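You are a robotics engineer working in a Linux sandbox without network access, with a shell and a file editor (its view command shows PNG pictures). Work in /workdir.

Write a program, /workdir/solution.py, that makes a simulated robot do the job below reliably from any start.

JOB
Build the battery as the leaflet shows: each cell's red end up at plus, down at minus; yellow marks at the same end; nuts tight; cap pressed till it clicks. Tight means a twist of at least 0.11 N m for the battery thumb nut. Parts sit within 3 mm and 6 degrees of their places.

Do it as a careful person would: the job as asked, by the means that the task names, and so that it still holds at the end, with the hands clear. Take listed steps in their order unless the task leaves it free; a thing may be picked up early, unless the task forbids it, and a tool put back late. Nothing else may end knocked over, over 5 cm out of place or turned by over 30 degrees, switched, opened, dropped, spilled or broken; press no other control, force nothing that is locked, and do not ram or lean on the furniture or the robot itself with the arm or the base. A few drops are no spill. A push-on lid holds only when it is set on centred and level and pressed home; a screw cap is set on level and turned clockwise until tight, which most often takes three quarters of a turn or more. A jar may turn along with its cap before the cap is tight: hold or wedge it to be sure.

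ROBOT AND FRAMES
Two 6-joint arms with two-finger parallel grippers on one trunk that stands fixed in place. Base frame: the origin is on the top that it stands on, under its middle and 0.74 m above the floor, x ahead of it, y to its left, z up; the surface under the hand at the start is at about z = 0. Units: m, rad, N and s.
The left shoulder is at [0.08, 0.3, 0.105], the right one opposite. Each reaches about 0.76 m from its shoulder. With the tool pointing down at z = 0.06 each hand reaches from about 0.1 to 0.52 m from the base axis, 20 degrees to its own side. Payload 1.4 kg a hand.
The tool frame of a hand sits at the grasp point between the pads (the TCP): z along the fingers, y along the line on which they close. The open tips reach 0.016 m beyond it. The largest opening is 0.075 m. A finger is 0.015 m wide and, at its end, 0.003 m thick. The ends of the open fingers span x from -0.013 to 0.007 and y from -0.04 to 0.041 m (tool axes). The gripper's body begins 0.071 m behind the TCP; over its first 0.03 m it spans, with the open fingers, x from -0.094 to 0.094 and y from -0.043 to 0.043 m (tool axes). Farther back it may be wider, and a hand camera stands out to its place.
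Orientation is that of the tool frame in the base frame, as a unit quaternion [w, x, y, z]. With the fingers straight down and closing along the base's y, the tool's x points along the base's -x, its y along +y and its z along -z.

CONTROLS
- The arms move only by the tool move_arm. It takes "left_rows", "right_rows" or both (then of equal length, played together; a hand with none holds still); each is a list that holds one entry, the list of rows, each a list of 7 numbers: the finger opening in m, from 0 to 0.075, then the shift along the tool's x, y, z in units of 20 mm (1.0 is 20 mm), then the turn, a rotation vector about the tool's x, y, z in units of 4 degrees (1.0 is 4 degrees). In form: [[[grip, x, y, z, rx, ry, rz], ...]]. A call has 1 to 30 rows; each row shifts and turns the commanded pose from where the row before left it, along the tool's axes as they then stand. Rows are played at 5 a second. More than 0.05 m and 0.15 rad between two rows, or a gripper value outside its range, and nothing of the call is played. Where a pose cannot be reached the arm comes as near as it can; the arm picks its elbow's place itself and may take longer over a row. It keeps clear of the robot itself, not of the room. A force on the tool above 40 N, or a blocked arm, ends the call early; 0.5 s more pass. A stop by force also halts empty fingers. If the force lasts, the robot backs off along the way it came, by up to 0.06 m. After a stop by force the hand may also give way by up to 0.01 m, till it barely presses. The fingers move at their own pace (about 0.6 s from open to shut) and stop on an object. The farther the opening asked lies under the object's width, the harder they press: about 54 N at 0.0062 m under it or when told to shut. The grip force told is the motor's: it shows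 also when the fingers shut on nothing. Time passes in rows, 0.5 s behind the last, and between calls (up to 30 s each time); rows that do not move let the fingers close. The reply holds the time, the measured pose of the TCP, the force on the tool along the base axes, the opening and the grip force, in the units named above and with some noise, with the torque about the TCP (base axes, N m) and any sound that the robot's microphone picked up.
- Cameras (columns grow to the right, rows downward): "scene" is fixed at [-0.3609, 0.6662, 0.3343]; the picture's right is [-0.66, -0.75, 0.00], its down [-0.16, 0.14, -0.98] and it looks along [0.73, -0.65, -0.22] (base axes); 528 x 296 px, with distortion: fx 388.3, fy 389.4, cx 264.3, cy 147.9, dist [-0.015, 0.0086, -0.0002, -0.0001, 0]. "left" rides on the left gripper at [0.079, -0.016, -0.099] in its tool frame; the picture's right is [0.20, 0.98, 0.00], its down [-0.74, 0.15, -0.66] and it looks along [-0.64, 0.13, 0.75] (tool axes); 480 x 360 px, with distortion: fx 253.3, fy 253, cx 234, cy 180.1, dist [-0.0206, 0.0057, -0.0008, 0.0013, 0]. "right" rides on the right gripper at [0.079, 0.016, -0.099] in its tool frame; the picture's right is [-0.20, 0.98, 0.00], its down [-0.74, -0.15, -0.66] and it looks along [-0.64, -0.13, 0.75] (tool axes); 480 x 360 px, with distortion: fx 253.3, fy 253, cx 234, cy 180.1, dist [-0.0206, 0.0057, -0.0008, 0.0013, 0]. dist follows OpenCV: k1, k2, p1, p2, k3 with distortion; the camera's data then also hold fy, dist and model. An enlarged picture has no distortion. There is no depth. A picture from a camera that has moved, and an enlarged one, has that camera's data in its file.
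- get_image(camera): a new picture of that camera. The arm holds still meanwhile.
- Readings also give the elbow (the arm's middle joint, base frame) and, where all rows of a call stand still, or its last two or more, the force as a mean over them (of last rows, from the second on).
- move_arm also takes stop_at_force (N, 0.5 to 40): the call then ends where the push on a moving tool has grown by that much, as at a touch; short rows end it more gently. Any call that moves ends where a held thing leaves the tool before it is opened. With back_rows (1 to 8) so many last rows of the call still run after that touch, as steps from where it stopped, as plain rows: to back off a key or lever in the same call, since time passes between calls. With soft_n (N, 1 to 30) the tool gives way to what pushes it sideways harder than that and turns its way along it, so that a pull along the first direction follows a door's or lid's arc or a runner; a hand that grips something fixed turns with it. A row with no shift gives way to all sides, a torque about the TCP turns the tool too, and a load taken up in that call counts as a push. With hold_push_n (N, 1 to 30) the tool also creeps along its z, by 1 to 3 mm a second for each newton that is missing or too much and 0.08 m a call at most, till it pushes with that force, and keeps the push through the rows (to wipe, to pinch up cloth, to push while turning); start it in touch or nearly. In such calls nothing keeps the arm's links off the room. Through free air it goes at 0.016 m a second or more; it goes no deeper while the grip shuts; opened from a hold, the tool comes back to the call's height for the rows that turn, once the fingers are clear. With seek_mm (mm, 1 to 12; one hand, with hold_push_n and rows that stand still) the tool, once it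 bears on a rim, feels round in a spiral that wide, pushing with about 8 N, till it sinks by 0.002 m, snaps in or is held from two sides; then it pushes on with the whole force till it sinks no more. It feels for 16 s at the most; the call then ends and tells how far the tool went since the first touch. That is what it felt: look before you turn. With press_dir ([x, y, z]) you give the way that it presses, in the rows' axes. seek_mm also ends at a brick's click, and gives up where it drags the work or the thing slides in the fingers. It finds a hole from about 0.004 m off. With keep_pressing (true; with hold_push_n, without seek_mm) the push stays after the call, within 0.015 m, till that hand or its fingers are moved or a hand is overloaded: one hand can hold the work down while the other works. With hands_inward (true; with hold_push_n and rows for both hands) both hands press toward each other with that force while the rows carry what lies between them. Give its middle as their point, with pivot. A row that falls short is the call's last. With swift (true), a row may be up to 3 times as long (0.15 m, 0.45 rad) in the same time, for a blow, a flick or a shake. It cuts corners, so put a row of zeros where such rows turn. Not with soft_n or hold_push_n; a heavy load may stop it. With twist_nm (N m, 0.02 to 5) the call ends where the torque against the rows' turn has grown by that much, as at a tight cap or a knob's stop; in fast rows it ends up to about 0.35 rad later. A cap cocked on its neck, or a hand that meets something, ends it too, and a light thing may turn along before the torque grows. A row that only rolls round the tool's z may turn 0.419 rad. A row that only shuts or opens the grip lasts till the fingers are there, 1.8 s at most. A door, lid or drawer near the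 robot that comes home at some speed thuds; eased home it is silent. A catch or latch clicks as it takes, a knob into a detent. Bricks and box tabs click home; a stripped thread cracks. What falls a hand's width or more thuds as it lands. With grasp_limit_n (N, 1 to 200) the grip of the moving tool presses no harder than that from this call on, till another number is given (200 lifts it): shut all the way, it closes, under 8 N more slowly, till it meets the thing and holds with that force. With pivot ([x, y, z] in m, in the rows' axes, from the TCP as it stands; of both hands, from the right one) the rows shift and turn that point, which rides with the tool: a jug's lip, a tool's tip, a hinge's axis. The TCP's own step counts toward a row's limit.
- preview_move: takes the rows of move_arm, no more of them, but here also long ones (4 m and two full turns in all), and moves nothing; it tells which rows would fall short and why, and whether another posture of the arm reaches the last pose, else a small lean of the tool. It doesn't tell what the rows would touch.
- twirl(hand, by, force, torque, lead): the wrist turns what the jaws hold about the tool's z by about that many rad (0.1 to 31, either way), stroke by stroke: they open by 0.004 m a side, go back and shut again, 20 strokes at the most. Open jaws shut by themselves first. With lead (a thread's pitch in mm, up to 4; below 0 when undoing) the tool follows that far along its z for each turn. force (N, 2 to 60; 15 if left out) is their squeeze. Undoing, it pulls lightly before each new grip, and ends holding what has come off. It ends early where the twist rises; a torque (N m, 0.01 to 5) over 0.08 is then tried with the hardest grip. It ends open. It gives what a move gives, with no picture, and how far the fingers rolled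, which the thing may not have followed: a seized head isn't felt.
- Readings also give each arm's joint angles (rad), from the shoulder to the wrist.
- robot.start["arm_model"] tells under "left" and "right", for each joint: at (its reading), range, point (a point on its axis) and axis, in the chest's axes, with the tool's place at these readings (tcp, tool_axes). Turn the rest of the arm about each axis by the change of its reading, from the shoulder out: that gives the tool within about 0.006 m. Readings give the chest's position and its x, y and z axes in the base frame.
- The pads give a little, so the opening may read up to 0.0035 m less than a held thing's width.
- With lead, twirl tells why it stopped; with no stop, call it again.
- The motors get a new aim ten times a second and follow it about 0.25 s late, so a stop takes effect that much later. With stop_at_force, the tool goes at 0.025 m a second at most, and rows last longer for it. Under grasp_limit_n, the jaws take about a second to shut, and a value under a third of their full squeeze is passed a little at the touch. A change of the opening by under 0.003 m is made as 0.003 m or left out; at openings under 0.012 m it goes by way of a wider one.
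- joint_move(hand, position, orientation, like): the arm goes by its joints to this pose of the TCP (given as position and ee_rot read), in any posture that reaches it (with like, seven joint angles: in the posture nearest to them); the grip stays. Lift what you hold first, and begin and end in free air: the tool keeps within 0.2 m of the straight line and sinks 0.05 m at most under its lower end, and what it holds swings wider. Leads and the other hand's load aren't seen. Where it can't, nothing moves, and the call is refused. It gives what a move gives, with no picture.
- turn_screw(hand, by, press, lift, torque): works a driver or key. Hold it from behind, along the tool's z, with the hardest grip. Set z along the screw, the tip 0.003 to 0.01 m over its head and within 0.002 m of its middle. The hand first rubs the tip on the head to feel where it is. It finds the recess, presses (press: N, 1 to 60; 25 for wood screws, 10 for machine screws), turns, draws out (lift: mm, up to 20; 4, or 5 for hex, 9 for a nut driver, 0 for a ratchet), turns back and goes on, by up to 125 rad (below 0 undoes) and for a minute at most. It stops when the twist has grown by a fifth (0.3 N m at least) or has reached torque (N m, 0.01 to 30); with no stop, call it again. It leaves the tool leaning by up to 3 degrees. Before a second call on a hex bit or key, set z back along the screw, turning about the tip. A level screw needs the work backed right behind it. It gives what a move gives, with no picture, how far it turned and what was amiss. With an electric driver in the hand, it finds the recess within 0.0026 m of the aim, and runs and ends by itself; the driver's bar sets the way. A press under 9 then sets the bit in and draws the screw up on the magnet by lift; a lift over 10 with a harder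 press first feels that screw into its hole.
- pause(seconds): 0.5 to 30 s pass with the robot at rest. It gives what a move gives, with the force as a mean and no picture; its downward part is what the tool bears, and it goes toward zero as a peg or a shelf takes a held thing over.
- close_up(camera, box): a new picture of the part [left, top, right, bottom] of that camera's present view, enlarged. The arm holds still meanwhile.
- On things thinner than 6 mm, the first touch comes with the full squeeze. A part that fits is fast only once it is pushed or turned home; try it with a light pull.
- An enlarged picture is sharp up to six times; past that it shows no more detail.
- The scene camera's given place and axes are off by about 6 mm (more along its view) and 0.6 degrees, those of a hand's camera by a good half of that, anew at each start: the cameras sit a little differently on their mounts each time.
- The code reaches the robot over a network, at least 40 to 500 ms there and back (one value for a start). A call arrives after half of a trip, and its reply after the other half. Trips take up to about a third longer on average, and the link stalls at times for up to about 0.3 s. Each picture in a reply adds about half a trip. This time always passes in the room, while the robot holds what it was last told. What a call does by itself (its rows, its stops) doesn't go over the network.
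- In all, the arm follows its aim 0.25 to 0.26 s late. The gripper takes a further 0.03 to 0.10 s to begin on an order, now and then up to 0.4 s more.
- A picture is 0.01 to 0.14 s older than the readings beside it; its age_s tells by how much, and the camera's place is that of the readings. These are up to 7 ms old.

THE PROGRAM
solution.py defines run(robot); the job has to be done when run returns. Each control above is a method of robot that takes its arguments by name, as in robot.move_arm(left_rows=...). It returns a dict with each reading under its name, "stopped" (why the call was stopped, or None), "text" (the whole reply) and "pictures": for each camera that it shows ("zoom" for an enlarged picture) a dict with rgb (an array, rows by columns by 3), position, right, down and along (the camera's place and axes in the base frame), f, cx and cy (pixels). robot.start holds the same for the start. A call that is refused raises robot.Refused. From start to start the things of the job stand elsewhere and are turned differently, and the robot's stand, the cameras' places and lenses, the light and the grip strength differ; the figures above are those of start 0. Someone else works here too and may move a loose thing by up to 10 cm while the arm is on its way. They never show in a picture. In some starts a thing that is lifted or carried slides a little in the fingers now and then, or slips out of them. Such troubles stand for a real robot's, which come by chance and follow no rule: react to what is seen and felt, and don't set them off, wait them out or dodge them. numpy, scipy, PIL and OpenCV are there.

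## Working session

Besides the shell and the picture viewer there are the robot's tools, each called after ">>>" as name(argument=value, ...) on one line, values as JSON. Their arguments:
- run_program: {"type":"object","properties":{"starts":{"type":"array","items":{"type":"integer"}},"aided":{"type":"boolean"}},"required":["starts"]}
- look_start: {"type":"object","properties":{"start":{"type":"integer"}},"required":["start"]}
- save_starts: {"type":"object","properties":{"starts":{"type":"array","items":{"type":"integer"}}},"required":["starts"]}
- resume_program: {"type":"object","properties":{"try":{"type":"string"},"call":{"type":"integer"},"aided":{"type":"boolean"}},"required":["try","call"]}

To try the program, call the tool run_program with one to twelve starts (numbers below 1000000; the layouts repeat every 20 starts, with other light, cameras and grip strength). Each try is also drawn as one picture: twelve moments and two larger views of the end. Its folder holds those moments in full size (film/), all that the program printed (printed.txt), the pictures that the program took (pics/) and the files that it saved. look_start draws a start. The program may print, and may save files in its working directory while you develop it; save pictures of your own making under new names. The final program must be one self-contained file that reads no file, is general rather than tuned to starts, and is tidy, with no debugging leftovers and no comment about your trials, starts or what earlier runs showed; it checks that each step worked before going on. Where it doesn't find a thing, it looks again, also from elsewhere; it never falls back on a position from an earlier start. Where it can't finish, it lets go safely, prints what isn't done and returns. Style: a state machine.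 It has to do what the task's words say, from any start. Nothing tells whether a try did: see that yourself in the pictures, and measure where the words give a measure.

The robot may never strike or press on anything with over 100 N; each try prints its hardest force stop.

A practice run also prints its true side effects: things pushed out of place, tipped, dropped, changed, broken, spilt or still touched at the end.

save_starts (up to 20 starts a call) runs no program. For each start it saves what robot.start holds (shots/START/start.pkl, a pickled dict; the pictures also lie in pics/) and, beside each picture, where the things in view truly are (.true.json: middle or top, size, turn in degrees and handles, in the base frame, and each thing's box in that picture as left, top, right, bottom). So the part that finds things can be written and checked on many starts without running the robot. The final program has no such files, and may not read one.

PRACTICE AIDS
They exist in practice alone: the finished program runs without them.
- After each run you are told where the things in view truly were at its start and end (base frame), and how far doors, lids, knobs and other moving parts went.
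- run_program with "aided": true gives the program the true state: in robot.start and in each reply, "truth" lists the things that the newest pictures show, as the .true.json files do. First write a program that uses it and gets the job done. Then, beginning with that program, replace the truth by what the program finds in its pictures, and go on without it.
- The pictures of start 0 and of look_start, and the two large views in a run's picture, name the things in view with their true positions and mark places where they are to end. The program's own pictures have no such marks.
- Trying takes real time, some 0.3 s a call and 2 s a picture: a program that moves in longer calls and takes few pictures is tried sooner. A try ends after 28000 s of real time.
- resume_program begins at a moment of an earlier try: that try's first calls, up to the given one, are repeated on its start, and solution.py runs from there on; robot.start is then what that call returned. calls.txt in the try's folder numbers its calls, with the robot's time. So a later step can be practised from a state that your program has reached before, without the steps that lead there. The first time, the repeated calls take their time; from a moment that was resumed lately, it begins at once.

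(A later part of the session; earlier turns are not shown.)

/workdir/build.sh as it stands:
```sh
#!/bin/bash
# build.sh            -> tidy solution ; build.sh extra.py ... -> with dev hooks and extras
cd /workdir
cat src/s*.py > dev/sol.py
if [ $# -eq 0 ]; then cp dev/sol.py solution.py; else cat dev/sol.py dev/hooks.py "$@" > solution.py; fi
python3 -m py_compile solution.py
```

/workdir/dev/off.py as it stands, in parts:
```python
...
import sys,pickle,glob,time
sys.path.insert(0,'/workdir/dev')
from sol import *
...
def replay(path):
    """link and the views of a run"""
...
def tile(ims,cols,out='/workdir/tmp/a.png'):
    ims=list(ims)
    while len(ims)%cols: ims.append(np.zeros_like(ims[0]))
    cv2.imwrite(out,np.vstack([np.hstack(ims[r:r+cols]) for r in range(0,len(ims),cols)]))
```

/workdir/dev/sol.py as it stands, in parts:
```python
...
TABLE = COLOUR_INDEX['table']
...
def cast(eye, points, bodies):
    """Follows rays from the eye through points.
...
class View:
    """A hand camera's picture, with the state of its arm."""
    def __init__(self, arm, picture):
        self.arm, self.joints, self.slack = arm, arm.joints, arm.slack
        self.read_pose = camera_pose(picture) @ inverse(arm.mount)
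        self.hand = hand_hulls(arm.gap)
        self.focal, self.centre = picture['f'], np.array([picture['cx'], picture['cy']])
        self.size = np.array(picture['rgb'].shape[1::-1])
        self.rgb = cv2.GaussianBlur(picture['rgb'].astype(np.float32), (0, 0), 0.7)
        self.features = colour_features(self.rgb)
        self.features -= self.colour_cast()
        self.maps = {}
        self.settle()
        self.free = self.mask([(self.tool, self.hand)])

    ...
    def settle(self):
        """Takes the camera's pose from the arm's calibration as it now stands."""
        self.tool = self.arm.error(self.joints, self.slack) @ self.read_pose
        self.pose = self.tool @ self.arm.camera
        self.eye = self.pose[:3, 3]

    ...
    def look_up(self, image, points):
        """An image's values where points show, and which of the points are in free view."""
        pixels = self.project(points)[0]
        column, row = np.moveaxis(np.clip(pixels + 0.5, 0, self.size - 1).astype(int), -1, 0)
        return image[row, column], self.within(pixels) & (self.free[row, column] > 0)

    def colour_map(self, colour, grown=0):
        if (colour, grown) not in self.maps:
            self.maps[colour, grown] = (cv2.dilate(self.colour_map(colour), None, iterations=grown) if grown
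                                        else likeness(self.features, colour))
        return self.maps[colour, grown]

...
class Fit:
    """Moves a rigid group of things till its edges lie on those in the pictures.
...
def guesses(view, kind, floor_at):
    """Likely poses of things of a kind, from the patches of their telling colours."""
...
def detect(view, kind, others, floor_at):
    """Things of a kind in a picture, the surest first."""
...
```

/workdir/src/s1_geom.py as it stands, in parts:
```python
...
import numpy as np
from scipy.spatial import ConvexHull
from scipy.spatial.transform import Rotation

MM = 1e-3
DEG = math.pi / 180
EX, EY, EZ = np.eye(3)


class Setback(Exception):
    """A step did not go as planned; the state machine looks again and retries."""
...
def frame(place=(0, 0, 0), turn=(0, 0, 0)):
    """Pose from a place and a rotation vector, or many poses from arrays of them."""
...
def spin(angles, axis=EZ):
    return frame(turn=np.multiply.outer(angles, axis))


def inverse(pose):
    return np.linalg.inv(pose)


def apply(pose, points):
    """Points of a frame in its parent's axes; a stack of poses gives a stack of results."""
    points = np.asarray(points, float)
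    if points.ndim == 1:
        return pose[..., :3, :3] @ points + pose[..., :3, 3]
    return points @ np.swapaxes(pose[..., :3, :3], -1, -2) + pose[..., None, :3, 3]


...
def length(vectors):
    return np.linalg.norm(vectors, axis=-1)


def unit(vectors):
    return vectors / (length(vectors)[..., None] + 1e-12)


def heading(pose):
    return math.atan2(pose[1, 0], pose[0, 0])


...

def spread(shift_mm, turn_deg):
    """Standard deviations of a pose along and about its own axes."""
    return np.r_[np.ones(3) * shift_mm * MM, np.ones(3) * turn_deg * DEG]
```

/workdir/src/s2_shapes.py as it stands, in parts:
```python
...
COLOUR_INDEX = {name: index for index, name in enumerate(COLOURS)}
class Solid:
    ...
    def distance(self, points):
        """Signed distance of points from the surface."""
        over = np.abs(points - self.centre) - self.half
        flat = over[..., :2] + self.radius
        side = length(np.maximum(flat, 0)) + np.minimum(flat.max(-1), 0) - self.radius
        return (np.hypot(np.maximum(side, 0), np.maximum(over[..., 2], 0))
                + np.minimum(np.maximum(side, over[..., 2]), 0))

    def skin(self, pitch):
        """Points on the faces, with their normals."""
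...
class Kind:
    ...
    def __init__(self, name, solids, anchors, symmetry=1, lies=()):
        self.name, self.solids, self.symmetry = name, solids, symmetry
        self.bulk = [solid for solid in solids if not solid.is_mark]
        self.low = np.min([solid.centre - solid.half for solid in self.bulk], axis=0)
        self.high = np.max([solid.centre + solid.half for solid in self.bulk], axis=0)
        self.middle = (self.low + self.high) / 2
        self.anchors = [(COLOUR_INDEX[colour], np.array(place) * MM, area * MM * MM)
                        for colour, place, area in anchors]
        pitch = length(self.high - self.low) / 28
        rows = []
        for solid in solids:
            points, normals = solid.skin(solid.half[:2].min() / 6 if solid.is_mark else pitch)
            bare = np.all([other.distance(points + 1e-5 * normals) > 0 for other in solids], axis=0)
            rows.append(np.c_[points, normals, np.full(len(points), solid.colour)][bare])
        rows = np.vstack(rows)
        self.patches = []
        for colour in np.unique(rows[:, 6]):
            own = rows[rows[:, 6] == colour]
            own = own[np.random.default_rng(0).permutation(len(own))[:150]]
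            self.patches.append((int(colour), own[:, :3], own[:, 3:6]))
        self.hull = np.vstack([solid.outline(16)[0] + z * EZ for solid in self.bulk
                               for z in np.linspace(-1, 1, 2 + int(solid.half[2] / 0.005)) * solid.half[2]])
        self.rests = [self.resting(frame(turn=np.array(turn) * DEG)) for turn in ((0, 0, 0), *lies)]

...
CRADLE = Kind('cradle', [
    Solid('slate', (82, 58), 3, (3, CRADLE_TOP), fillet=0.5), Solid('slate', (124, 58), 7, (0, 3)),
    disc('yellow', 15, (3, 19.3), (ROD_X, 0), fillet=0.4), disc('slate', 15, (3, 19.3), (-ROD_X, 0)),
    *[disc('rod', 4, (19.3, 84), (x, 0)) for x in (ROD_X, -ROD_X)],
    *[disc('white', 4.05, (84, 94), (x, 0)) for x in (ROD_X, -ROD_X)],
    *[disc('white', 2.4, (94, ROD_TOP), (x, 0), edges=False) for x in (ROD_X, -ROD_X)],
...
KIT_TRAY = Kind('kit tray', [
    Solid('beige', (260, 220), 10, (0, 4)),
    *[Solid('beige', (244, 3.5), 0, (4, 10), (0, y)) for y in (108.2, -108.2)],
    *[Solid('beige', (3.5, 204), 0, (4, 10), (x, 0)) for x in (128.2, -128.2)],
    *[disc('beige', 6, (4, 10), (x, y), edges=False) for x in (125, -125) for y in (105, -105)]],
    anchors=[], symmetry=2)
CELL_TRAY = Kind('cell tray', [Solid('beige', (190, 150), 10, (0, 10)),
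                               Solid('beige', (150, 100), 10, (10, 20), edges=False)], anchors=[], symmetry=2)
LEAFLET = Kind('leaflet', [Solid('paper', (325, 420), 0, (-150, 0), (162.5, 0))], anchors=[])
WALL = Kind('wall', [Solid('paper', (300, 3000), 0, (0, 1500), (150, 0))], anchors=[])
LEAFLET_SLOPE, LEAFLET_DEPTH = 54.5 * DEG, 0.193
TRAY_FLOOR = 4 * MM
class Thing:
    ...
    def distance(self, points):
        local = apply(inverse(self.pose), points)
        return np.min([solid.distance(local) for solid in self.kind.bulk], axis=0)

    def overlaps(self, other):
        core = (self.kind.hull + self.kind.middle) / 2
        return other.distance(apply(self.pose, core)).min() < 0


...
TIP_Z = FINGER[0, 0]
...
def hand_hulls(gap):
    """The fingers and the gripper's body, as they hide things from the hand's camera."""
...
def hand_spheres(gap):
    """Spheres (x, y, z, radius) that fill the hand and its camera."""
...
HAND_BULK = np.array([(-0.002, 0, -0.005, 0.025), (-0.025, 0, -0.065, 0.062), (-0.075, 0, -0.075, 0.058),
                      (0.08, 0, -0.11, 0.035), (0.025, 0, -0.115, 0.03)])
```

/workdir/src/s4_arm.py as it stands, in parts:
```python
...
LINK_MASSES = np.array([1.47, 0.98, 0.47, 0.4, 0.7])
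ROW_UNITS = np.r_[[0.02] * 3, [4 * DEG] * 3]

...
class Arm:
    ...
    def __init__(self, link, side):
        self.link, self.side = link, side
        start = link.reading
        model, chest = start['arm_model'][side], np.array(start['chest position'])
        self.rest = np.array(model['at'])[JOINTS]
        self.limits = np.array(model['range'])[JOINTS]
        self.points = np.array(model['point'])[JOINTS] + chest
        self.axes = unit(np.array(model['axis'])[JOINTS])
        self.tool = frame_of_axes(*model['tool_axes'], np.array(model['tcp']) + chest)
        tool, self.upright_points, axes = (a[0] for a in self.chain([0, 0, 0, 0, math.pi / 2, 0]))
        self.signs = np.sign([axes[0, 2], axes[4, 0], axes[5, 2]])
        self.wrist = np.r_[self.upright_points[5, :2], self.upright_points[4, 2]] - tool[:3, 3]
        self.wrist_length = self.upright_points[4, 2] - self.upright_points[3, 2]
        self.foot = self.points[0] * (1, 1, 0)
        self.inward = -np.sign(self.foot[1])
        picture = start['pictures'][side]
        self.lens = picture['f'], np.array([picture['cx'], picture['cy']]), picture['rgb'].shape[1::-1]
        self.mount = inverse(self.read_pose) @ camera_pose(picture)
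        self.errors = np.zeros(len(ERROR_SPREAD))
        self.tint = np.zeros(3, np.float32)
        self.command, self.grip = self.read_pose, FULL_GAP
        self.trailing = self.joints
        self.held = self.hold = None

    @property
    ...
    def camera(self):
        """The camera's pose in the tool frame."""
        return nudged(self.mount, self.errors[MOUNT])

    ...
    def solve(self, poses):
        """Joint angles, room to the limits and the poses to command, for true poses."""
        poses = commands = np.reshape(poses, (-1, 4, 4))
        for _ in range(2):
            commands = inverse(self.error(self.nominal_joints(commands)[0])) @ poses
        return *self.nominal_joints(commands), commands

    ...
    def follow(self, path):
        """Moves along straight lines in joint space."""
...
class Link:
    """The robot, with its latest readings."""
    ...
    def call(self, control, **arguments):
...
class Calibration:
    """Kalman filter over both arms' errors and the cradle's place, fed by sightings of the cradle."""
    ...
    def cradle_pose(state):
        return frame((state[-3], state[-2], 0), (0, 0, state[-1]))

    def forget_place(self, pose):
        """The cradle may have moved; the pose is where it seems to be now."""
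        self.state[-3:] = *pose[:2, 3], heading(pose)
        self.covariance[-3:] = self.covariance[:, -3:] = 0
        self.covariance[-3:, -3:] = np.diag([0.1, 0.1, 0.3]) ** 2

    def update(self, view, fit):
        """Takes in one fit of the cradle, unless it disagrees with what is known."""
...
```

```bash
cd /workdir && python3 - <<'EOF'
s=open('src/s2_shapes.py').read()
s=s.replace("""        self.hull = np.vstack([solid.outline(16)[0] + z * EZ for solid in self.bulk
                               for z in np.linspace(-1, 1, 2 + int(solid.half[2] / 0.005)) * solid.half[2]])
""","""        self.hull = np.vstack([points for solid in self.bulk for points in (
            solid.skin(max(pitch * 1.5, 7 * MM))[0], *(solid.rim[::3] + up * solid.half[2] * EZ for up in (1, -1)))])
""")
open('src/s2_shapes.py','w').write(s)
s=open('src/s1_geom.py').read()
s=s.replace("from scipy.spatial import ConvexHull\n","from scipy.sparse.csgraph import dijkstra\nfrom scipy.spatial import ConvexHull\n")
s=s.replace("EX, EY, EZ = np.eye(3)\n","EX, EY, EZ = np.eye(3)\nRANDOM = np.random.default_rng(0)\n")
open('src/s1_geom.py','w').write(s)
EOF
cat > src/s5_room.py <<'EOF'
# ---------------------------------------------------------------------------------------------
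# The room: what stands where, and how to move without touching it

HORIZON = 0.06
CLUTTER_TOP = 0.105
JOINT_WEIGHTS = np.array([1.5, 1.5, 1.2, 0.7, 0.7, 0.5])
JOINT_MARGIN = 2.5 * DEG
MAST = np.array([(0, 0, 0.02, 0.06), (0, 0, 0.07, 0.05), *[(-0.25 * z + 0.02, 0, z, 0.04) for z in np.arange(0.11, 0.5, 0.04)]])
DOWN = frame(turn=(0, math.pi, 0))


class Room:
    def __init__(self, arms):
        self.arms = arms
        self.things = []
        self.screens = []
        self.doubt = 0.03

    def of_kind(self, *kinds):
        return [thing for thing in self.things if thing.kind in kinds]

    def besides(self, *things):
        return [thing for thing in self.things + self.screens if thing not in things]

    def floor_at(self, point):
        for tray in self.of_kind(KIT_TRAY, CELL_TRAY):
            if np.all(np.abs(apply(inverse(tray.pose), point)[:2]) < tray.kind.high[:2]):
                return TRAY_FLOOR
        return 0.0

    def clearance(self, centres, radii, skip=(), floor=True):
        """Least distance from the table and the things, for each of several sets of spheres."""
        shape = centres.shape[:2]
        points, radii = centres.reshape(-1, 3), np.broadcast_to(radii, shape).ravel()
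        bottoms = points[:, 2] - radii
        gaps = np.minimum(bottoms if floor else np.inf + bottoms, HORIZON)
        low = np.flatnonzero(bottoms < CLUTTER_TOP + HORIZON)
        low_points, low_radii = points[low], radii[low]
        for thing in self.besides(*skip):
            if thing in self.screens:
                gaps = np.minimum(gaps, thing.distance(points) - radii - 0.005)
            else:
                reach = length(thing.kind.high - thing.kind.middle) + 0.5 * HORIZON
                near = low[((low_points - thing.middle) ** 2).sum(1) < (reach + low_radii) ** 2]
                gaps[near] = np.minimum(gaps[near], thing.distance(points[near]) - radii[near])
        return gaps.reshape(shape).min(1)

    def robot_clearance(self, arm, tools, centres, radii):
        """Least distance of an arm from the mast, the other arm and its own foot."""
        other = self.arms[arm is self.arms[0]]
        tool, its_centres, its_radii = other.spheres(other.joints)
        fixed = np.vstack([MAST, np.c_[its_centres[0], its_radii],
                           np.c_[apply(tool[0], HAND_BULK[:, :3]), HAND_BULK[:, 3]],
                           np.r_[other.foot + 0.04 * EZ, 0.06], np.r_[arm.foot + 0.04 * EZ, 0.06]])
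        moving = np.concatenate([apply(tools, HAND_BULK[:, :3]), centres[:, 3:]], axis=1)
        gaps = length(moving[:, :, None] - fixed[:, :3]) - fixed[:, 3] - np.r_[HAND_BULK[:, 3], radii[3:]][:, None]
        return gaps.min((1, 2))

    def arm_clearance(self, arm, joints):
        """Least distance of an arm, its hand and its load from everything, and the hand's lowest point."""
        tools, centres, radii = arm.spheres(joints)
        spheres = hand_spheres(arm.gap)
        if arm.held:
            load = apply(arm.hold, arm.held.kind.hull)
            spheres = np.r_[spheres, np.c_[load, np.zeros(len(load))]]
        hand = apply(tools, spheres[:, :3])
        gaps = np.min([self.clearance(hand, spheres[:, 3], [arm.held]),
                       self.clearance(centres[:, 1:], radii[1:], [arm.held]),
                       self.robot_clearance(arm, tools, centres, radii)], axis=0)
        return gaps, (hand[..., 2] - spheres[:, 3]).min(1), tools[:, :3, 3]

    def route(self, arm, goal, ceiling):
        """Joint waypoints that keep clear of things and, away from both ends, above the ceiling."""
        ends = np.array([arm.joints, goal])
        end_gaps, end_lows, end_places = self.arm_clearance(arm, ends)

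        def is_clear(joints):
            gaps, lows, places = self.arm_clearance(arm, joints)
            away = places[:, None] - end_places
            wanted = np.minimum((end_gaps - 0.002 + 0.25 * length(away)).min(1), 0.01 + self.doubt)
            height = np.minimum((end_lows - 0.02 + length(away[..., :2])).min(1), ceiling)
            return (gaps >= wanted) & (lows >= height)

        def line_is_clear(start, end):
            count = 2 + int(np.abs((end - start) * JOINT_WEIGHTS).max() / 0.03)
            return is_clear(np.linspace(start, end, count)).all()

        if line_is_clear(*ends):
            return list(ends)
        shares = np.clip(RANDOM.uniform(-0.5, 1.5, (400, 1)), 0, 1)
        nodes = ends[0] + shares * (ends[1] - ends[0]) + RANDOM.normal(size=(400, 6)) * RANDOM.uniform(0.05, 0.5, (400, 1))
        nodes = np.clip(nodes, arm.limits[:, 0] + JOINT_MARGIN, arm.limits[:, 1] - JOINT_MARGIN)
        nodes = nodes[(np.abs(nodes[:, 4] - math.pi / 2) < 1.3) & (nodes[:, 2] < 2.6)]
        gaps, lows, _ = self.arm_clearance(arm, nodes)
        nodes = np.r_[ends, nodes[(gaps > 0.015 + self.doubt) & (lows > ceiling + 0.01)][:90]]
        costs = length((nodes[:, None] - nodes) * JOINT_WEIGHTS) + 0.2
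        checked = {}
        for _ in range(400):
            distances, previous = dijkstra(costs, indices=1, return_predecessors=True)
            if np.isinf(distances[0]):
                break
            path = [0]
            while path[-1] != 1:
                path.append(previous[path[-1]])
            for edge in zip(path, path[1:]):
                if edge not in checked:
                    checked[edge] = line_is_clear(*nodes[list(edge)])
                if not checked[edge]:
                    costs[edge] = costs[edge[::-1]] = np.inf
                    break
            else:
                return list(nodes[path])
        return None

    def travel(self, arm, goal):
        """Takes an arm to joint angles, high over the work if there is such a way."""
        path = self.route(arm, goal, CLUTTER_TOP) or self.route(arm, goal, 0.0)
        if not path:
            raise Setback(f'there is no free way for the {arm.side} arm')
        arm.follow(path)

    def park(self, arm):
        if np.abs(arm.joints - arm.home).max() > 0.05:
            self.travel(arm, arm.home)

    def give_way_to(self, arm):
        self.park(self.arms[arm is self.arms[0]])


# ---------------------------------------------------------------------------------------------
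# Looking for things

FLOOR_CELL = 0.004
FLOOR_GRID = np.stack(np.meshgrid(np.arange(-0.3, 1.1, FLOOR_CELL), np.arange(-1, 1, FLOOR_CELL), [0.0],
                                  indexing='ij'), -1)[:, :, 0]


def match_on_floor(inner_map, outer_map, size, turns, open_behind=False):
    """Pose of the rectangle that best fills with the inner map and is bordered by the outer one."""
    half = int((length(np.array(size)) / 2 + 0.03) / FLOOR_CELL)
    offsets = np.stack(np.meshgrid(*[np.arange(-half, half + 1) * FLOOR_CELL] * 2, indexing='ij'), -1)
    best = -np.inf, None
    for turn in turns:
        local = offsets @ spin(turn)[:2, :2]
        over = (np.abs(local) - np.array(size) / 2).max(-1)
        inner = (over < 0) * np.where(over > -0.025, 1, 0.3)
        outer = (over > 0) & (over < 0.025) & ~(open_behind & (local[..., 0] > size[0] / 4))
        scores = sum(cv2.filter2D(image, -1, (mask / mask.sum()).astype(np.float32), borderType=cv2.BORDER_CONSTANT)
                     for image, mask in ((inner_map, inner), (outer_map, outer))) / 2
        cell = np.unravel_index(scores.argmax(), scores.shape)
        if scores[cell] > best[0]:
            best = scores[cell], frame(FLOOR_GRID[cell], (0, 0, turn))
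    return best


class Eyes:
    """Takes pictures with the hand cameras and keeps the room up to date."""

    def __init__(self, link, room):
        self.link, self.room, self.arms = link, room, link.arms
        self.calibration = Calibration(self.arms)
        self.wide_views = []
        self.green = None

    def shoot(self, arm, points=None):
        """A picture of the whole view, or enlarged round some points."""
        focal, centre, size = arm.lens
        width, middle = size[0], size / 2
        if points is not None:
            local = apply(inverse(arm.pose @ arm.camera), points)
            pixels = np.clip(focal * local[:, :2] / np.maximum(local[:, 2:], 0.02) + centre, 0, size)
            width = np.clip((np.ptp(pixels, axis=0) * size[0] / size).max() + 12, size[0] / 6, size[0])
            middle = (pixels.min(0) + pixels.max(0)) / 2
        box = math.ceil(width / 4) * 4 * size / size[0]
        corner = np.clip(middle - box / 2, 0, size - box).astype(int)
        reply = self.link.call('close_up', camera=arm.side, box=[int(v) for v in (*corner, *(corner + box))])
        view = View(arm, reply['pictures']['zoom'])
        if points is None:
            self.wide_views.append(view)
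        return view

    def framed(self, arm, tools, points):
        """Share of the points that lie in the picture and clear of the fingers, for each tool pose."""
        focal, centre, size = arm.lens
        in_tool = apply(inverse(tools), points)
        local = apply(inverse(arm.camera), in_tool)
        pixels = focal * local[..., :2] / np.maximum(local[..., 2:], 1e-3) + centre
        share = cast(arm.camera[:3, 3], in_tool.reshape(-1, 3), [(frame(), hand_hulls(arm.gap))])[0]
        return (np.all((pixels > 8) & (pixels < size - 8), axis=-1) & (share.reshape(len(tools), -1) > 1)).mean(1)

    def unhidden(self, eye, points, skip):
        bodies = [(thing.pose, thing.kind.bulk) for thing in self.room.besides(*skip)]
        return cast(eye, points, bodies)[0] > 0.97

    def viewpoints(self, arm, points, distances, count=3000):
        """Random postures, high over the work, from which the arm's camera sees the points."""
        focal, centre, size = arm.lens
        tilts = RANDOM.normal(size=(count, 3)) * (0.45, 0.45, 0)
        tools = frame(turn=tilts) @ spin(RANDOM.uniform(0, 2 * math.pi, count)) @ DOWN
        pixels = RANDOM.uniform((0.15, 0.1), (0.85, 0.5), (count, 2)) * size
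        rays = unit(np.c_[(pixels - centre) / focal, np.ones(count)]) * RANDOM.uniform(*distances, (count, 1))
        tools[:, :3, 3] = points.mean(0) - (tools[:, :3, :3] @ apply(arm.camera, rays)[..., None])[..., 0]
        tools = tools[tools[:, 2, 3] > CLUTTER_TOP + TIP_Z + self.room.doubt]
        joints, room, _ = arm.solve(tools)
        keep = (room > 2 * JOINT_MARGIN) & (np.abs(joints[:, 4] - math.pi / 2) < 1.1)
        if keep.any():
            gaps, lows, _ = self.room.arm_clearance(arm, joints[keep])
            keep[keep] = ((gaps > 0.015 + self.room.doubt) & (lows > CLUTTER_TOP + self.room.doubt)
                          & (self.framed(arm, tools[keep], points) > 0.95))
        return joints[keep], apply(tools[keep], arm.camera[:3, 3])

    def look(self, points, skip=(), arms=None, near=0.3, avoid=()):
        """An enlarged picture of some points; an arm moves if no camera sees them well.

        Avoid lists places of the camera that the new one should differ from.
        """
        arms = [arm for arm in arms or self.arms if not arm.held]
        middle = points.mean(0)

        def faults(eyes):
            sight = eyes - middle
            repeats = sum(unit(sight) @ unit(eye - middle) > math.cos(20 * DEG) for eye in avoid)
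            return 12 * np.maximum(length(sight) - near, 0) + 10 * np.maximum(0.75 - unit(sight)[:, 2], 0) + 4 * repeats

        options = []
        for arm in arms:
            eye = apply(arm.pose, arm.camera[:3, 3])
            if self.framed(arm, arm.pose[None], points)[0] > 0.95:
                options.append((faults(eye[None])[0], arm, None, eye))
        if not any(option[0] < 0.5 and self.unhidden(option[3], points, skip).mean() > 0.85 for option in options):
            for arm in arms:
                joints, eyes = self.viewpoints(arm, points, (0.16, max(near, length(middle - arm.foot))))
                costs = 0.5 + faults(eyes) + length((joints - arm.joints) * JOINT_WEIGHTS)
                options += [(costs[k], arm, joints[k], eyes[k]) for k in np.argsort(costs)[:25]]
        if not options:
            return None
        _, arm, joints, _ = min(options, key=lambda option: option[0] + 8 * (~self.unhidden(option[3], points, skip)).mean())
        if joints is not None:
            self.room.give_way_to(arm)
            self.room.travel(arm, joints)
        return self.shoot(arm, points)

    def floor_maps(self):
        """The table from above: +1 where it was seen green, -1 where not, and likewise for the trays' colour."""
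        green, beige, count = (np.zeros(FLOOR_GRID.shape[:2], np.float32) for _ in range(3))
        for view in self.wide_views:
            view.settle()
            values, seen = view.look_up(view.colour_map(TABLE), FLOOR_GRID)
            seen &= unit(view.eye - FLOOR_GRID)[..., 2] > 0.25
            green = np.maximum(green, seen * (values > 0.2))
            beige += seen * (view.look_up(view.colour_map(COLOUR_INDEX['beige']), FLOOR_GRID)[0] > 0.4)
            count += seen
        self.green = green > 0
        return ((count > 0) * (2 * green - 1)).astype(np.float32), beige / np.maximum(count, 1) - green

    def map_fixtures(self):
        """Finds the leaflet, with the wall behind it, and the two trays."""
        green, beige = self.floor_maps()
        score, stand = match_on_floor(-green, green, (LEAFLET_DEPTH, 0.42), np.arange(-90, 91, 2) * DEG, True)
        self.scores = [score]
        self.room.screens = [Thing(LEAFLET, stand @ frame(-LEAFLET_DEPTH / 2 * EX, -LEAFLET_SLOPE * EY)),
                             Thing(WALL, stand @ frame(LEAFLET_DEPTH / 2 * EX))]
        self.room.things = self.room.besides(*self.room.screens, *self.room.of_kind(KIT_TRAY, CELL_TRAY))
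        for kind in (KIT_TRAY, CELL_TRAY):
            score, pose = match_on_floor(beige, green, 2 * kind.high[:2], np.arange(0, 180, 3) * DEG)
            tray = Thing(kind, pose)
            beige[tray.distance(FLOOR_GRID) < 0.01] = 0
            self.scores.append(score)
            self.room.things.append(tray)

    def recognise(self, view, kind, skip=()):
        """Things of a kind in a picture, leaving out the known ones and the leaflet's drawings."""
        known = self.room.besides(*skip)
        found = detect(view, kind, known, self.room.floor_at)
        solid = [thing for thing in known if thing.kind not in (KIT_TRAY, CELL_TRAY)]
        return [thing for thing in found if not any(thing.overlaps(other) for other in solid)]

    def calibrate(self, arm, cradle, count):
        """Shows the cradle to an arm's camera from postures that differ as much as they can."""
        self.room.give_way_to(arm)
        visited, used = [arm.joints], 0
        for _ in range(2 * count):
            outline = apply(cradle.pose, CRADLE.corners)
            joints, eyes = self.viewpoints(arm, outline, (0.2, max(0.35, length(cradle.middle - arm.foot))))
            if not len(joints):
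                break
            novelty = length(joints[:, None] - np.array(visited)).min(1) - 0.25 * length(joints - arm.joints)
            best = next((k for k in np.argsort(-novelty) if unit(eyes[k] - cradle.middle)[2] > 0.45
                         and self.unhidden(eyes[k], outline, [cradle]).mean() > 0.8), 0)
            visited.append(joints[best])
            self.room.travel(arm, joints[best])
            view = self.shoot(arm, around(cradle.middle, 0.075 + 0.03 / (1 + used)))
            used += self.learn(view, cradle)
            if used == count:
                return
        if used < count / 2:
            raise Setback(f'the {arm.side} camera has seen too little of the cradle')

    def learn(self, view, cradle):
        for sighted in detect(view, CRADLE, [], lambda point: 0.0)[:1]:
            fit = Fit([sighted], [view], [], frame(sighted.middle), spread(15, 5), (1.5, 1, 0.6))
            if fit.support > 0.6 and self.calibration.update(view, fit):
                cradle.pose = self.calibration.cradle_pose(self.calibration.state)
                return True
        return False

    def search_spots(self, focus):
        """Places on the table within reach, those nearest to the points of the focus first."""
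        spots = FLOOR_GRID[::10, ::10].reshape(-1, 3) + 0.012 * EZ
        reach = np.min([length(spots - arm.foot) for arm in self.arms], axis=0)
        spots = spots[(reach > 0.08) & (reach < 0.7) & (spots[:, 0] > -0.1) & (length(spots) > 0.07)]
        for thing in self.room.besides(*self.room.of_kind(KIT_TRAY, CELL_TRAY)):
            spots = spots[thing.distance(spots) > 0]
        return spots[np.argsort(length(spots[:, None] - np.array(focus)).min(1))]

    def sweep(self, focus, width=0.1):
        """Pictures that cover the table bit by bit, starting at the focus."""
        spots = self.search_spots(focus)
        while len(spots):
            view = self.look(around(spots[0], 0.035), near=0.36, wider=width)
            covered = np.arange(len(spots)) == 0
            if view:
                yield view
                seen = self.unhidden(view.eye, spots, []) & (length(spots - view.eye) < 0.5)
                for offset in around(np.zeros(3), 0.022):
                    seen &= view.look_up(view.free, spots + offset)[1]
                covered |= seen
            spots = spots[~covered]


EOF
python3 - <<'EOF'
s=open('/workdir/src/s5_room.py').read()
s=s.replace("def look(self, points, skip=(), arms=None, near=0.3, avoid=()):","def look(self, points, skip=(), arms=None, near=0.3, avoid=(), wider=0.0):")
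s=s.replace("""        return self.shoot(arm, points)

    def floor_maps""","""        return self.shoot(arm, np.r_[points, around(middle, wider)])

    def floor_maps""")
open('/workdir/src/s5_room.py','w').write(s)
s=open('/workdir/src/s1_geom.py').read()
s=s.replace('''def spread(''','''def around(point, radius):
    """The point and six others at a distance from it."""
    return point + radius * np.r_[np.zeros((1, 3)), np.eye(3), -np.eye(3)]


def spread(''')
open('/workdir/src/s1_geom.py','w').write(s)
s=open('/workdir/src/s2_shapes.py').read()
s=s.replace("""        self.middle = (self.low + self.high) / 2
""","""        self.middle = (self.low + self.high) / 2
        self.corners = np.stack(np.meshgrid(*np.c_[self.low, self.high]), -1).reshape(-1, 3)
""")
open('/workdir/src/s2_shapes.py','w').write(s)
s=open('/workdir/src/s4_arm.py').read()
s=s.replace("picture['rgb'].shape[1::-1]\n","np.array(picture['rgb'].shape[1::-1])\n")
s=s.replace("""        self.trailing = self.joints
""","""        self.trailing = self.joints
        self.home = np.r_[self.joints[0], RAISED]
""")
s=s.replace("""ROW_UNITS =""","""RAISED = np.array([-0.5, 1.8, 1.5, math.pi / 2, 0])
ROW_UNITS =""")
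open('/workdir/src/s4_arm.py','w').write(s)
EOF
cat > dev/hooks.py <<'EOF'

# ---- dev only
import pickle, time, os, sys, traceback
np.set_printoptions(precision=4,suppress=True,linewidth=170)
LOGF=open('dev.txt','w')
def say(*a): print(*a,file=LOGF,flush=True)
class Rec:
    def __init__(s,robot): s.r=robot; s.log=[('start',{},robot.start)]; s.start=robot.start; s.Refused=robot.Refused; s.truth=None
    def __getattr__(s,n):
        if n.startswith('__'): raise AttributeError(n)
        def f(**k):
            try: r=getattr(s.r,n)(**k)
            except s.Refused as e:
                s.log.append((n,k,{'refused':str(e)})); raise
            s.log.append((n,k,r)); s.truth=r.get('truth',s.truth); return r
        return f
    def save(s): pickle.dump(s.log,open('log.pkl','wb'))
KINDS={k.name:k for k in globals().copy().values() if isinstance(k,Kind)}
def dump_things(ts): return [(t.kind.name,t.pose.copy()) for t in ts]
EOF
cat > dev/e5.py <<'EOF'
def run(robot):
    robot=Rec(robot); t0=time.time(); out={}
    try:
        link=Link(robot); room=Room(link.arms); eyes=Eyes(link,room)
        for arm in link.arms:
            arm.follow([arm.joints,arm.home]); eyes.shoot(arm)
            for a in (35,75):
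                arm.follow([arm.joints,np.r_[a*DEG,RAISED]]); eyes.shoot(arm)
            arm.follow([arm.joints,arm.home])
        eyes.map_fixtures(); say('fixtures',eyes.scores,[(t.kind.name,t.pose[:3,3],heading(t.pose)/DEG) for t in room.besides()],time.time()-t0)
        found=[t for v in eyes.wide_views for t in eyes.recognise(v,CRADLE)]
        say('cradle',[(t.pose[:3,3],round(heading(t.pose)/DEG),round(t.merit,2)) for t in found],time.time()-t0)
        cradle=max(found,key=lambda t:t.merit); room.things.append(cradle); eyes.calibration.forget_place(cradle.pose)
        up=eyes.calibration.update
        def u(v,f):
            ok=up(v,f); say(v.arm.side,ok,'s%.2f d%.2f'%(f.support,length(v.eye-cradle.middle)),np.round(eyes.calibration.last[0]/spread(1,1),2),round(eyes.calibration.last[1],1),v.joints.round(1)); return ok
        eyes.calibration.update=u
        for arm in link.arms: eyes.calibrate(arm,cradle,8)
        room.doubt=0.005
        say('calibrated',link.reading['t'],time.time()-t0,cradle.pose[:3,3],heading(cradle.pose)/DEG)
        eyes.map_fixtures(); say('fixtures',eyes.scores,[(t.kind.name,t.pose[:3,3],heading(t.pose)/DEG) for t in room.besides()],time.time()-t0)
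        out['first']=len(robot.log)
        for i,v in enumerate(eyes.sweep([t.middle for t in room.of_kind(KIT_TRAY,CELL_TRAY)])):
            if i>=19: break
        say('swept',link.reading['t'],time.time()-t0)
        out.update(errors=[a.errors for a in link.arms],things=dump_things(room.besides()))
    except Exception: say(traceback.format_exc()); print('FAILED')
    finally: robot.save(); pickle.dump(out,open('out.pkl','wb')); print(time.time()-t0)
EOF
./build.sh dev/e5.py; cat > tmp/v5.py <<'EOF'
import sys; sys.path.insert(0,'/workdir/dev')
from off import *
for n in (4,7,9,16,18,19):
    link,views,log=replay(f'/workdir/runs/007_start{n}'); room=Room(link.arms); eyes=Eyes(link,room); t0=time.time()
    eyes.wide_views=[v for v in views if v.focal<300]; eyes.map_fixtures()
    print(n,np.round(eyes.scores,2),[(t.pose[:2,3].round(3),round(heading(t.pose)/DEG)) for t in room.besides()][:3],round(time.time()-t0,1))
    print('   ',[(t['name'][-8:],t['centre'][:2],t['yaw']) for t in {t['name']:t for v in views for t in v.truth}.values() if 'tray' in t['name'] or 'leaf' in t['name'] or 'cradle' in t['name']])
    print('   ',[(t.pose[:2,3].round(3),round(heading(t.pose)/DEG),round(t.merit,2)) for v in eyes.wide_views for t in eyes.recognise(v,CRADLE)],round(time.time()-t0,1))
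EOF
python3 tmp/v5.py
```

```text
4 [0.59 0.64 0.39] [(array([ 0.324, -0.132]), 93), (array([0.308, 0.388]), 87), (array([0.428, 0.25 ]), -6)] 3.5
    [('l cradle', [0.272, 0.072], -156.0), ('kit tray', [0.304, -0.13], -90.0), ('ell tray', [0.277, 0.347], -91.0)]
    [(array([0.274, 0.062]), -151, np.float64(0.37)), (array([0.259, 0.072]), -152, np.float64(0.37))] 4.7
7 [0.59 0.48 0.37] [(array([ 0.3  , -0.212]), 90), (array([0.596, 0.324]), 12), (array([ 0.625, -0.15 ]), 58)] 3.4
    [('l cradle', [0.294, 0.104], 150.0), ('kit tray', [0.293, -0.133], -84.0), ('ell tray', [0.32, 0.349], -92.0), (' leaflet', [0.554, 0.191], -88.0)]
    [] 4.3
9 [0.78 0.51 0.54] [(array([ 0.304, -0.204]), 174), (array([0.312, 0.304]), 87), (array([0.508, 0.099]), -2)] 3.5
    [('l cradle', [0.336, 0.059], 131.0), ('kit tray', [0.289, -0.187], -89.0), ('ell tray', [0.294, 0.295], -90.0), (' leaflet', [0.572, 0.087], -93.0)]
    [] 4.3
16 [0.6  0.45 0.48] [(array([ 0.504, -0.012]), 135), (array([ 0.204, -0.044]), 45), (array([0.381, 0.323]), 46)] 3.4
    [('l cradle', [0.332, -0.186], 170.0), ('kit tray', [0.519, -0.372], -45.0), ('ell tray', [0.176, -0.043], -45.0)]
    [(array([ 0.332, -0.186]), 169, np.float64(0.42))] 4.2
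18 [0.59 0.46 0.67] [(array([ 0.536, -0.34 ]), 138), (array([ 0.184, -0.028]), 135), (array([ 0.853, -0.309]), 74)] 3.4
    [('l cradle', [0.32, -0.192], 20.0), ('ell tray', [0.176, -0.043], -45.0)]
    [] 4.1
19 [0.75 0.75 0.4 ] [(array([ 0.316, -0.02 ]), 90), (array([0.312, 0.468]), 0), (array([0.488, 0.185]), 2)] 3.4
    [('l cradle', [0.342, 0.233], 46.0), ('kit tray', [0.304, -0.03], -90.0)]
    [] 3.9
```

```bash
cd /workdir && cat > tmp/v5.py <<'EOF'
import sys; sys.path.insert(0,'/workdir/dev')
from off import *
ims=[]
for n in (4,7,9,16,18,19):
    link,views,log=replay(f'/workdir/runs/007_start{n}'); room=Room(link.arms); eyes=Eyes(link,room); t0=time.time()
    eyes.wide_views=[v for v in views if v.focal<300]; g,b=eyes.floor_maps()
    im=np.dstack([(g<0)*120,(g>0)*200,np.clip(b,0,1)*255]).astype(np.uint8)
    ims.append(im[::-1,::-1])
tile(ims,3)
EOF
python3 tmp/v5.py
```

```text
(no output)
```

View /workdir/tmp/a.png

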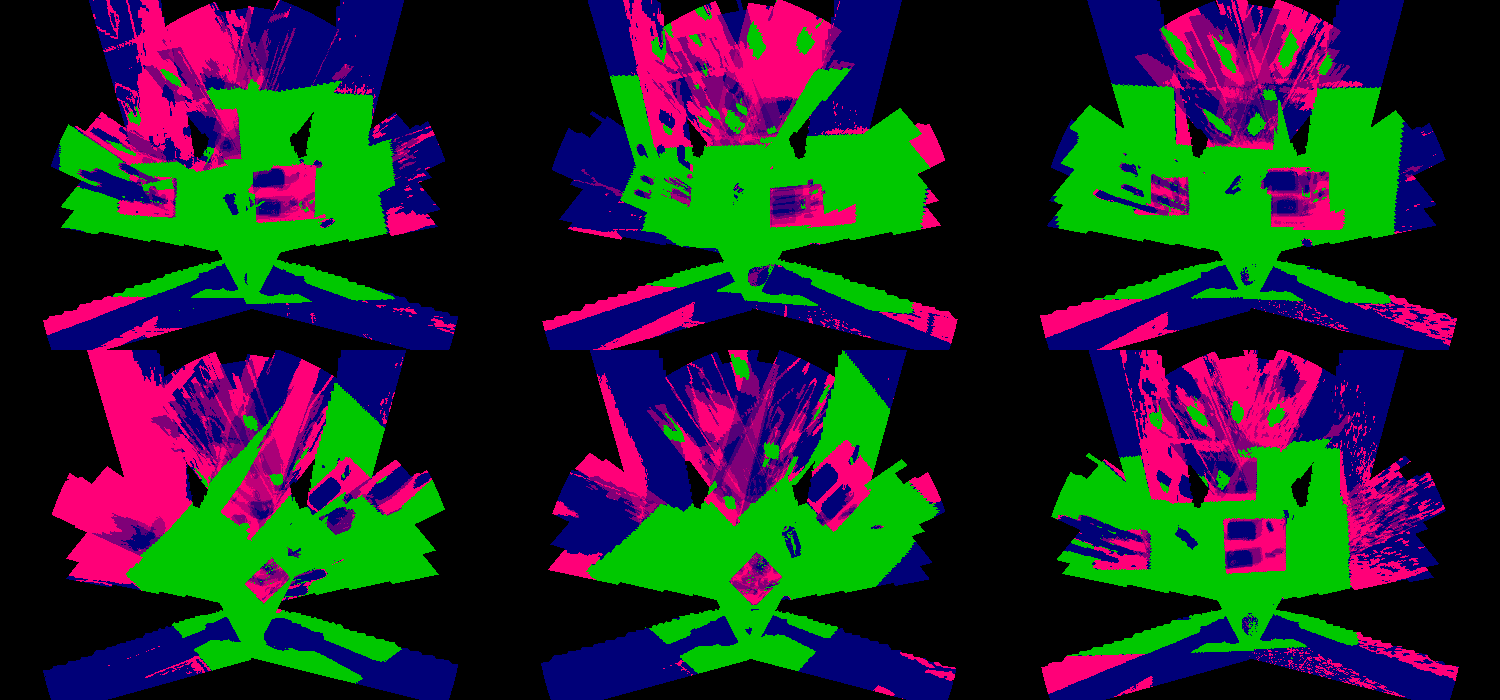

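```bash
cd /workdir && python3 - <<'EOF'
s=open('/workdir/src/s5_room.py').read()
a=s.index("    def floor_maps(self):"); b=s.index("    def map_fixtures")
s=s[:a]+'''    def floor_maps(self):
        """The table from above, from -1 to 1: how surely it is bare, and how surely a tray lies there."""
        green, beige, total = (np.zeros(FLOOR_GRID.shape[:2], np.float32) for _ in range(3))
        for view in self.wide_views:
            view.settle()
            bare, seen = view.look_up(view.colour_map(TABLE) > 0.3, FLOOR_GRID)
            tray = view.look_up(view.colour_map(COLOUR_INDEX['beige']) > 0.4, FLOOR_GRID)[0]
            weight = seen * (0.3 * view.eye[2] / length(view.eye - FLOOR_GRID) ** 2) ** 4
            green += weight * (2 * bare - 1)
            beige += weight * (0.5 + 0.5 * tray - 1.5 * bare)
            total += weight
        self.green = green / (total + 1e-4)
        return self.green, beige / (total + 1e-4)

'''+s[b:]
s=s.replace("            beige[tray.distance(FLOOR_GRID) < 0.01] = 0\n","            beige[tray.distance(FLOOR_GRID) < 0.01] = -1\n")
s=s.replace("""        for kind in (KIT_TRAY, CELL_TRAY):
            score""","""        for screen in self.room.screens:
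            beige[screen.distance(FLOOR_GRID) < 0] = -1
        for kind in (KIT_TRAY, CELL_TRAY):
            score""")
open('/workdir/src/s5_room.py','w').write(s)
s=open('/workdir/dev/e5.py').read()
a=s.index("        found=[t for v"); b=s.index("        cradle=max")
s=s[:a]+'''        gs=sorted([g for v in eyes.wide_views for g in guesses(v,CRADLE,lambda p:0.)],key=lambda g:-g[0])
        say([(round(g[0],2),g[1][:2,3].round(2)) for g in gs[:5]])
        for v in eyes.sweep([g[1][:3,3] for g in gs[:2]]):
            found=eyes.recognise(v,CRADLE)
            say('cradle',[(t.pose[:3,3],round(heading(t.pose)/DEG),round(t.merit,2)) for t in found],time.time()-t0)
            if found: break
'''+s[b:]
open('/workdir/dev/e5.py','w').write(s)
s=open('/workdir/src/s5_room.py').read()
s=s.replace("""            used += self.learn(view, cradle)
""","""            used += self.learn(view, cradle)
            self.shoot(arm)
""")
open('/workdir/src/s5_room.py','w').write(s)
EOF
./build.sh dev/e5.py; cat > tmp/v5.py <<'EOF'
import sys; sys.path.insert(0,'/workdir/dev')
from off import *
for n in (4,7,9,16,18,19):
    link,views,log=replay(f'/workdir/runs/007_start{n}'); room=Room(link.arms); eyes=Eyes(link,room); t0=time.time()
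    eyes.wide_views=[v for v in views if v.focal<300]; eyes.map_fixtures()
    print(n,np.round(eyes.scores,2),[(t.pose[:2,3].round(3),round(heading(t.pose)/DEG)) for t in room.besides()][:3],round(time.time()-t0,1))
    gs=sorted([g for v in eyes.wide_views for g in guesses(v,CRADLE,lambda p:0.)],key=lambda g:-g[0])
    print('    ',[(round(float(g[0]),2),g[1][:2,3].round(2)) for g in gs[:4]])
EOF
python3 tmp/v5.py; grep -E "^---|leaflet" tmp/truth.txt | grep leaflet | cut -c1-80 | head -20
```

```text
4 [0.63 0.26 0.24] [(array([0.34 , 0.368]), 87), (array([ 0.012, -0.144]), 0), (array([ 0.204, -0.052]), 0)] 3.5
     [(0.59, array([0.28, 0.06])), (0.58, array([0.28, 0.06])), (0.53, array([0.26, 0.07])), (0.53, array([0.26, 0.07]))]
7 [0.49 0.34 0.31] [(array([0.404, 0.336]), 177), (array([0.684, 0.344]), 12), (array([ 0.18 , -0.257]), 8)] 3.4
     [(0.47, array([0.32, 0.08])), (0.44, array([0.31, 0.05])), (0.39, array([0.31, 0.05])), (0.37, array([0.29, 0.09]))]
9 [0.77 0.54 0.5 ] [(array([ 0.304, -0.208]), 0), (array([0.32, 0.32]), 0), (array([0.5  , 0.102]), -6)] 3.5
     [(0.53, array([0.35, 0.03])), (0.5, array([0.35, 0.05])), (0.48, array([0.35, 0.05])), (0.48, array([0.35, 0.03]))]
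16 [0.58 0.56 0.56] [(array([ 0.508, -0.372]), 135), (array([ 0.176, -0.048]), 135), (array([ 0.486, -0.142]), 50)] 3.5
     [(0.56, array([ 0.33, -0.19])), (0.54, array([ 0.33, -0.19])), (0.49, array([ 0.32, -0.19])), (0.49, array([ 0.33, -0.19]))]
18 [0.63 0.49 0.63] [(array([ 0.524, -0.336]), 45), (array([ 0.184, -0.028]), 135), (array([ 0.511, -0.099]), 44)] 3.5
     [(0.54, array([ 0.31, -0.17])), (0.49, array([ 0.31, -0.17])), (0.45, array([ 0.33, -0.17])), (0.43, array([ 0.29, -0.18]))]
19 [0.69 0.7  0.41] [(array([ 0.316, -0.02 ]), 90), (array([0.296, 0.448]), 93), (array([0.484, 0.18 ]), 0)] 3.4
     [(0.48, array([0.34, 0.24])), (0.48, array([0.34, 0.24])), (0.47, array([0.34, 0.24])), (0.34, array([0.33, 0.23]))]
   battery leaflet [0.507, 0.238, 0.133]  -83.0  
   battery leaflet [0.554, 0.191, 0.133]  -88.0  
   battery leaflet [0.535, 0.137, 0.133]  -90.0  
   battery leaflet [0.572, 0.087, 0.133]  -93.0  
   battery leaflet [0.565, 0.124, 0.133]  -93.0  
   battery leaflet [0.539, 0.062, 0.133]  -88.0  
```

```bash
cd /workdir && cat > tmp/v6.py <<'EOF'
import sys; sys.path.insert(0,'/workdir/dev')
from off import *
ims=[]
for n in (4,7,16):
    link,views,log=replay(f'/workdir/runs/007_start{n}'); room=Room(link.arms); eyes=Eyes(link,room); t0=time.time()
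    eyes.wide_views=[v for v in views if v.focal<300]; g,b=eyes.floor_maps()
    im=np.dstack([np.clip(-g,0,1)*200,np.clip(g,0,1)*200,np.clip(b,0,1)*255]).astype(np.uint8)
    ims.append(im[::-1,::-1])
tile(ims,3)
EOF
python3 tmp/v6.py
```

```text
(no output)
```

View /workdir/tmp/a.png

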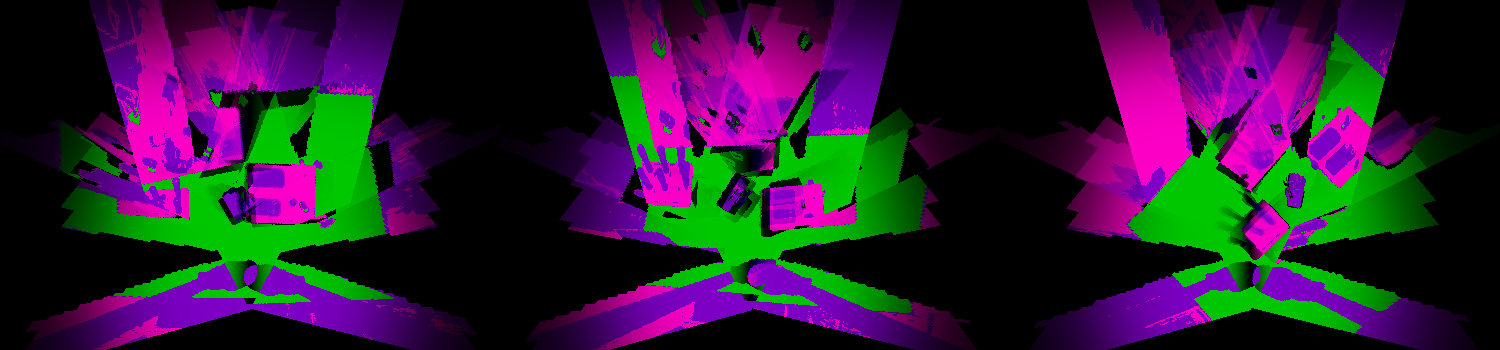

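```bash
cd /workdir && python3 - <<'EOF'
s=open('/workdir/src/s5_room.py').read()
a=s.index("    def floor_maps(self):"); b=s.index("        self.scores = [score]")
s=s[:a]+'''    def floor_map(self, colour, height=0.0):
        """From above, from -1 to 1: how surely the cameras saw a colour through the points at a height."""
        votes, total = np.zeros((2, *FLOOR_GRID.shape[:2]), np.float32)
        for view in self.wide_views:
            view.settle()
            match, seen = view.look_up(view.colour_map(colour) > 0.3, FLOOR_GRID + height * EZ)
            weight = seen * (0.3 * view.eye[2] / length(view.eye - FLOOR_GRID) ** 2) ** 3
            votes += weight * (2 * match - 1)
            total += weight
        return votes / (total + 1e-3)

    def map_fixtures(self):
        """Finds the leaflet, with the wall behind it, and the two trays."""
        green = self.green = self.floor_map(TABLE)
        beige = np.minimum(-green, 0.75 + 0.25 * self.floor_map(COLOUR_INDEX['beige']))
        tall = -np.maximum(green, self.floor_map(TABLE, 0.12)) - (FLOOR_GRID[..., 0] < 0.15)
        score, stand = match_on_floor(tall, np.maximum(green, -tall), (LEAFLET_DEPTH, 0.42), np.arange(-60, 61, 2) * DEG, True)
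'''+s[b:]
open('/workdir/src/s5_room.py','w').write(s)
EOF
./build.sh dev/e5.py; python3 tmp/v5.py | grep -v '^  '
```

```text
4 [0.57 0.27 0.3 ] [(array([0.34 , 0.368]), 87), (array([-0.14, -0.3 ]), 69), (array([ 0.152, -0.052]), 0)] 3.2
7 [0.55 0.37 0.47] [(array([ 0.668, -0.38 ]), 90), (array([0.364, 0.304]), 177), (array([ 0.152, -0.072]), 0)] 3.1
9 [0.61 0.54 0.5 ] [(array([ 0.304, -0.208]), 0), (array([0.32, 0.32]), 0), (array([0.5  , 0.102]), -6)] 3.3
16 [0.55 0.56 0.56] [(array([ 0.508, -0.372]), 135), (array([ 0.176, -0.048]), 135), (array([ 0.482, -0.138]), 50)] 2.9
18 [0.6  0.48 0.62] [(array([ 0.524, -0.336]), 45), (array([ 0.184, -0.028]), 135), (array([ 0.511, -0.095]), 44)] 2.9
19 [0.55 0.7  0.43] [(array([ 0.316, -0.02 ]), 90), (array([0.296, 0.448]), 93), (array([0.476, 0.185]), 2)] 2.9
```

```bash
cd /workdir && python3 - <<'EOF'
s=open('/workdir/src/s5_room.py').read()
s=s.replace("def floor_map(self, colour, height=0.0):","def floor_map(self, colour, height=0.0, favour=1):")
s=s.replace("""            votes += weight * (2 * match - 1)
            total += weight
""","""            votes += weight * np.where(match, favour, -1)
            total += weight * np.where(match, favour, 1)
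""")
s=s.replace("""        tall = -np.maximum(green, self.floor_map(TABLE, 0.12)) - (FLOOR_GRID[..., 0] < 0.15)
        score, stand = match_on_floor(tall, np.maximum(green, -tall), (""","""        tall = -np.maximum(self.floor_map(TABLE, 0, 8), self.floor_map(TABLE, 0.12)) - (FLOOR_GRID[..., 0] < 0.15)
        self.tall = tall
        score, stand = match_on_floor(1.5 * tall, -0.5 * tall, (""")
open('/workdir/src/s5_room.py','w').write(s)
EOF
./build.sh dev/e5.py; python3 tmp/v5.py | grep -v '^  '; cat > tmp/v6.py <<'EOF'
import sys; sys.path.insert(0,'/workdir/dev')
from off import *
ims=[]
for n in (4,7,16):
    link,views,log=replay(f'/workdir/runs/007_start{n}'); room=Room(link.arms); eyes=Eyes(link,room); t0=time.time()
    eyes.wide_views=[v for v in views if v.focal<300]; eyes.map_fixtures(); g=eyes.tall
    im=np.dstack([np.clip(g,0,1)*200,np.clip(-g,0,1)*200,(room.screens[0].distance(FLOOR_GRID)<0)*255]).astype(np.uint8)
    ims.append(im[::-1,::-1])
tile(ims,3)
EOF
python3 tmp/v6.py
```

```text
4 [0.47 0.53 0.38] [(array([ 0.32 , -0.128]), 93), (array([0.268, 0.336]), 93), (array([0.41 , 0.209]), 14)] 2.8
7 [0.42 0.47 0.47] [(array([ 0.28 , -0.168]), 99), (array([0.364, 0.304]), 177), (array([0.512, 0.181]), 2)] 2.7
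9 [0.51 0.54 0.5 ] [(array([ 0.304, -0.208]), 0), (array([0.32, 0.32]), 0), (array([0.508, 0.103]), -4)] 2.7
16 [0.51 0.56 0.56] [(array([ 0.508, -0.372]), 135), (array([ 0.176, -0.048]), 135), (array([ 0.509, -0.152]), 52)] 2.6
18 [0.54 0.48 0.62] [(array([ 0.524, -0.336]), 45), (array([ 0.184, -0.028]), 135), (array([ 0.54 , -0.085]), 42)] 2.7
19 [0.57 0.7  0.43] [(array([ 0.316, -0.02 ]), 90), (array([0.296, 0.448]), 93), (array([0.488, 0.185]), 2)] 2.7
```

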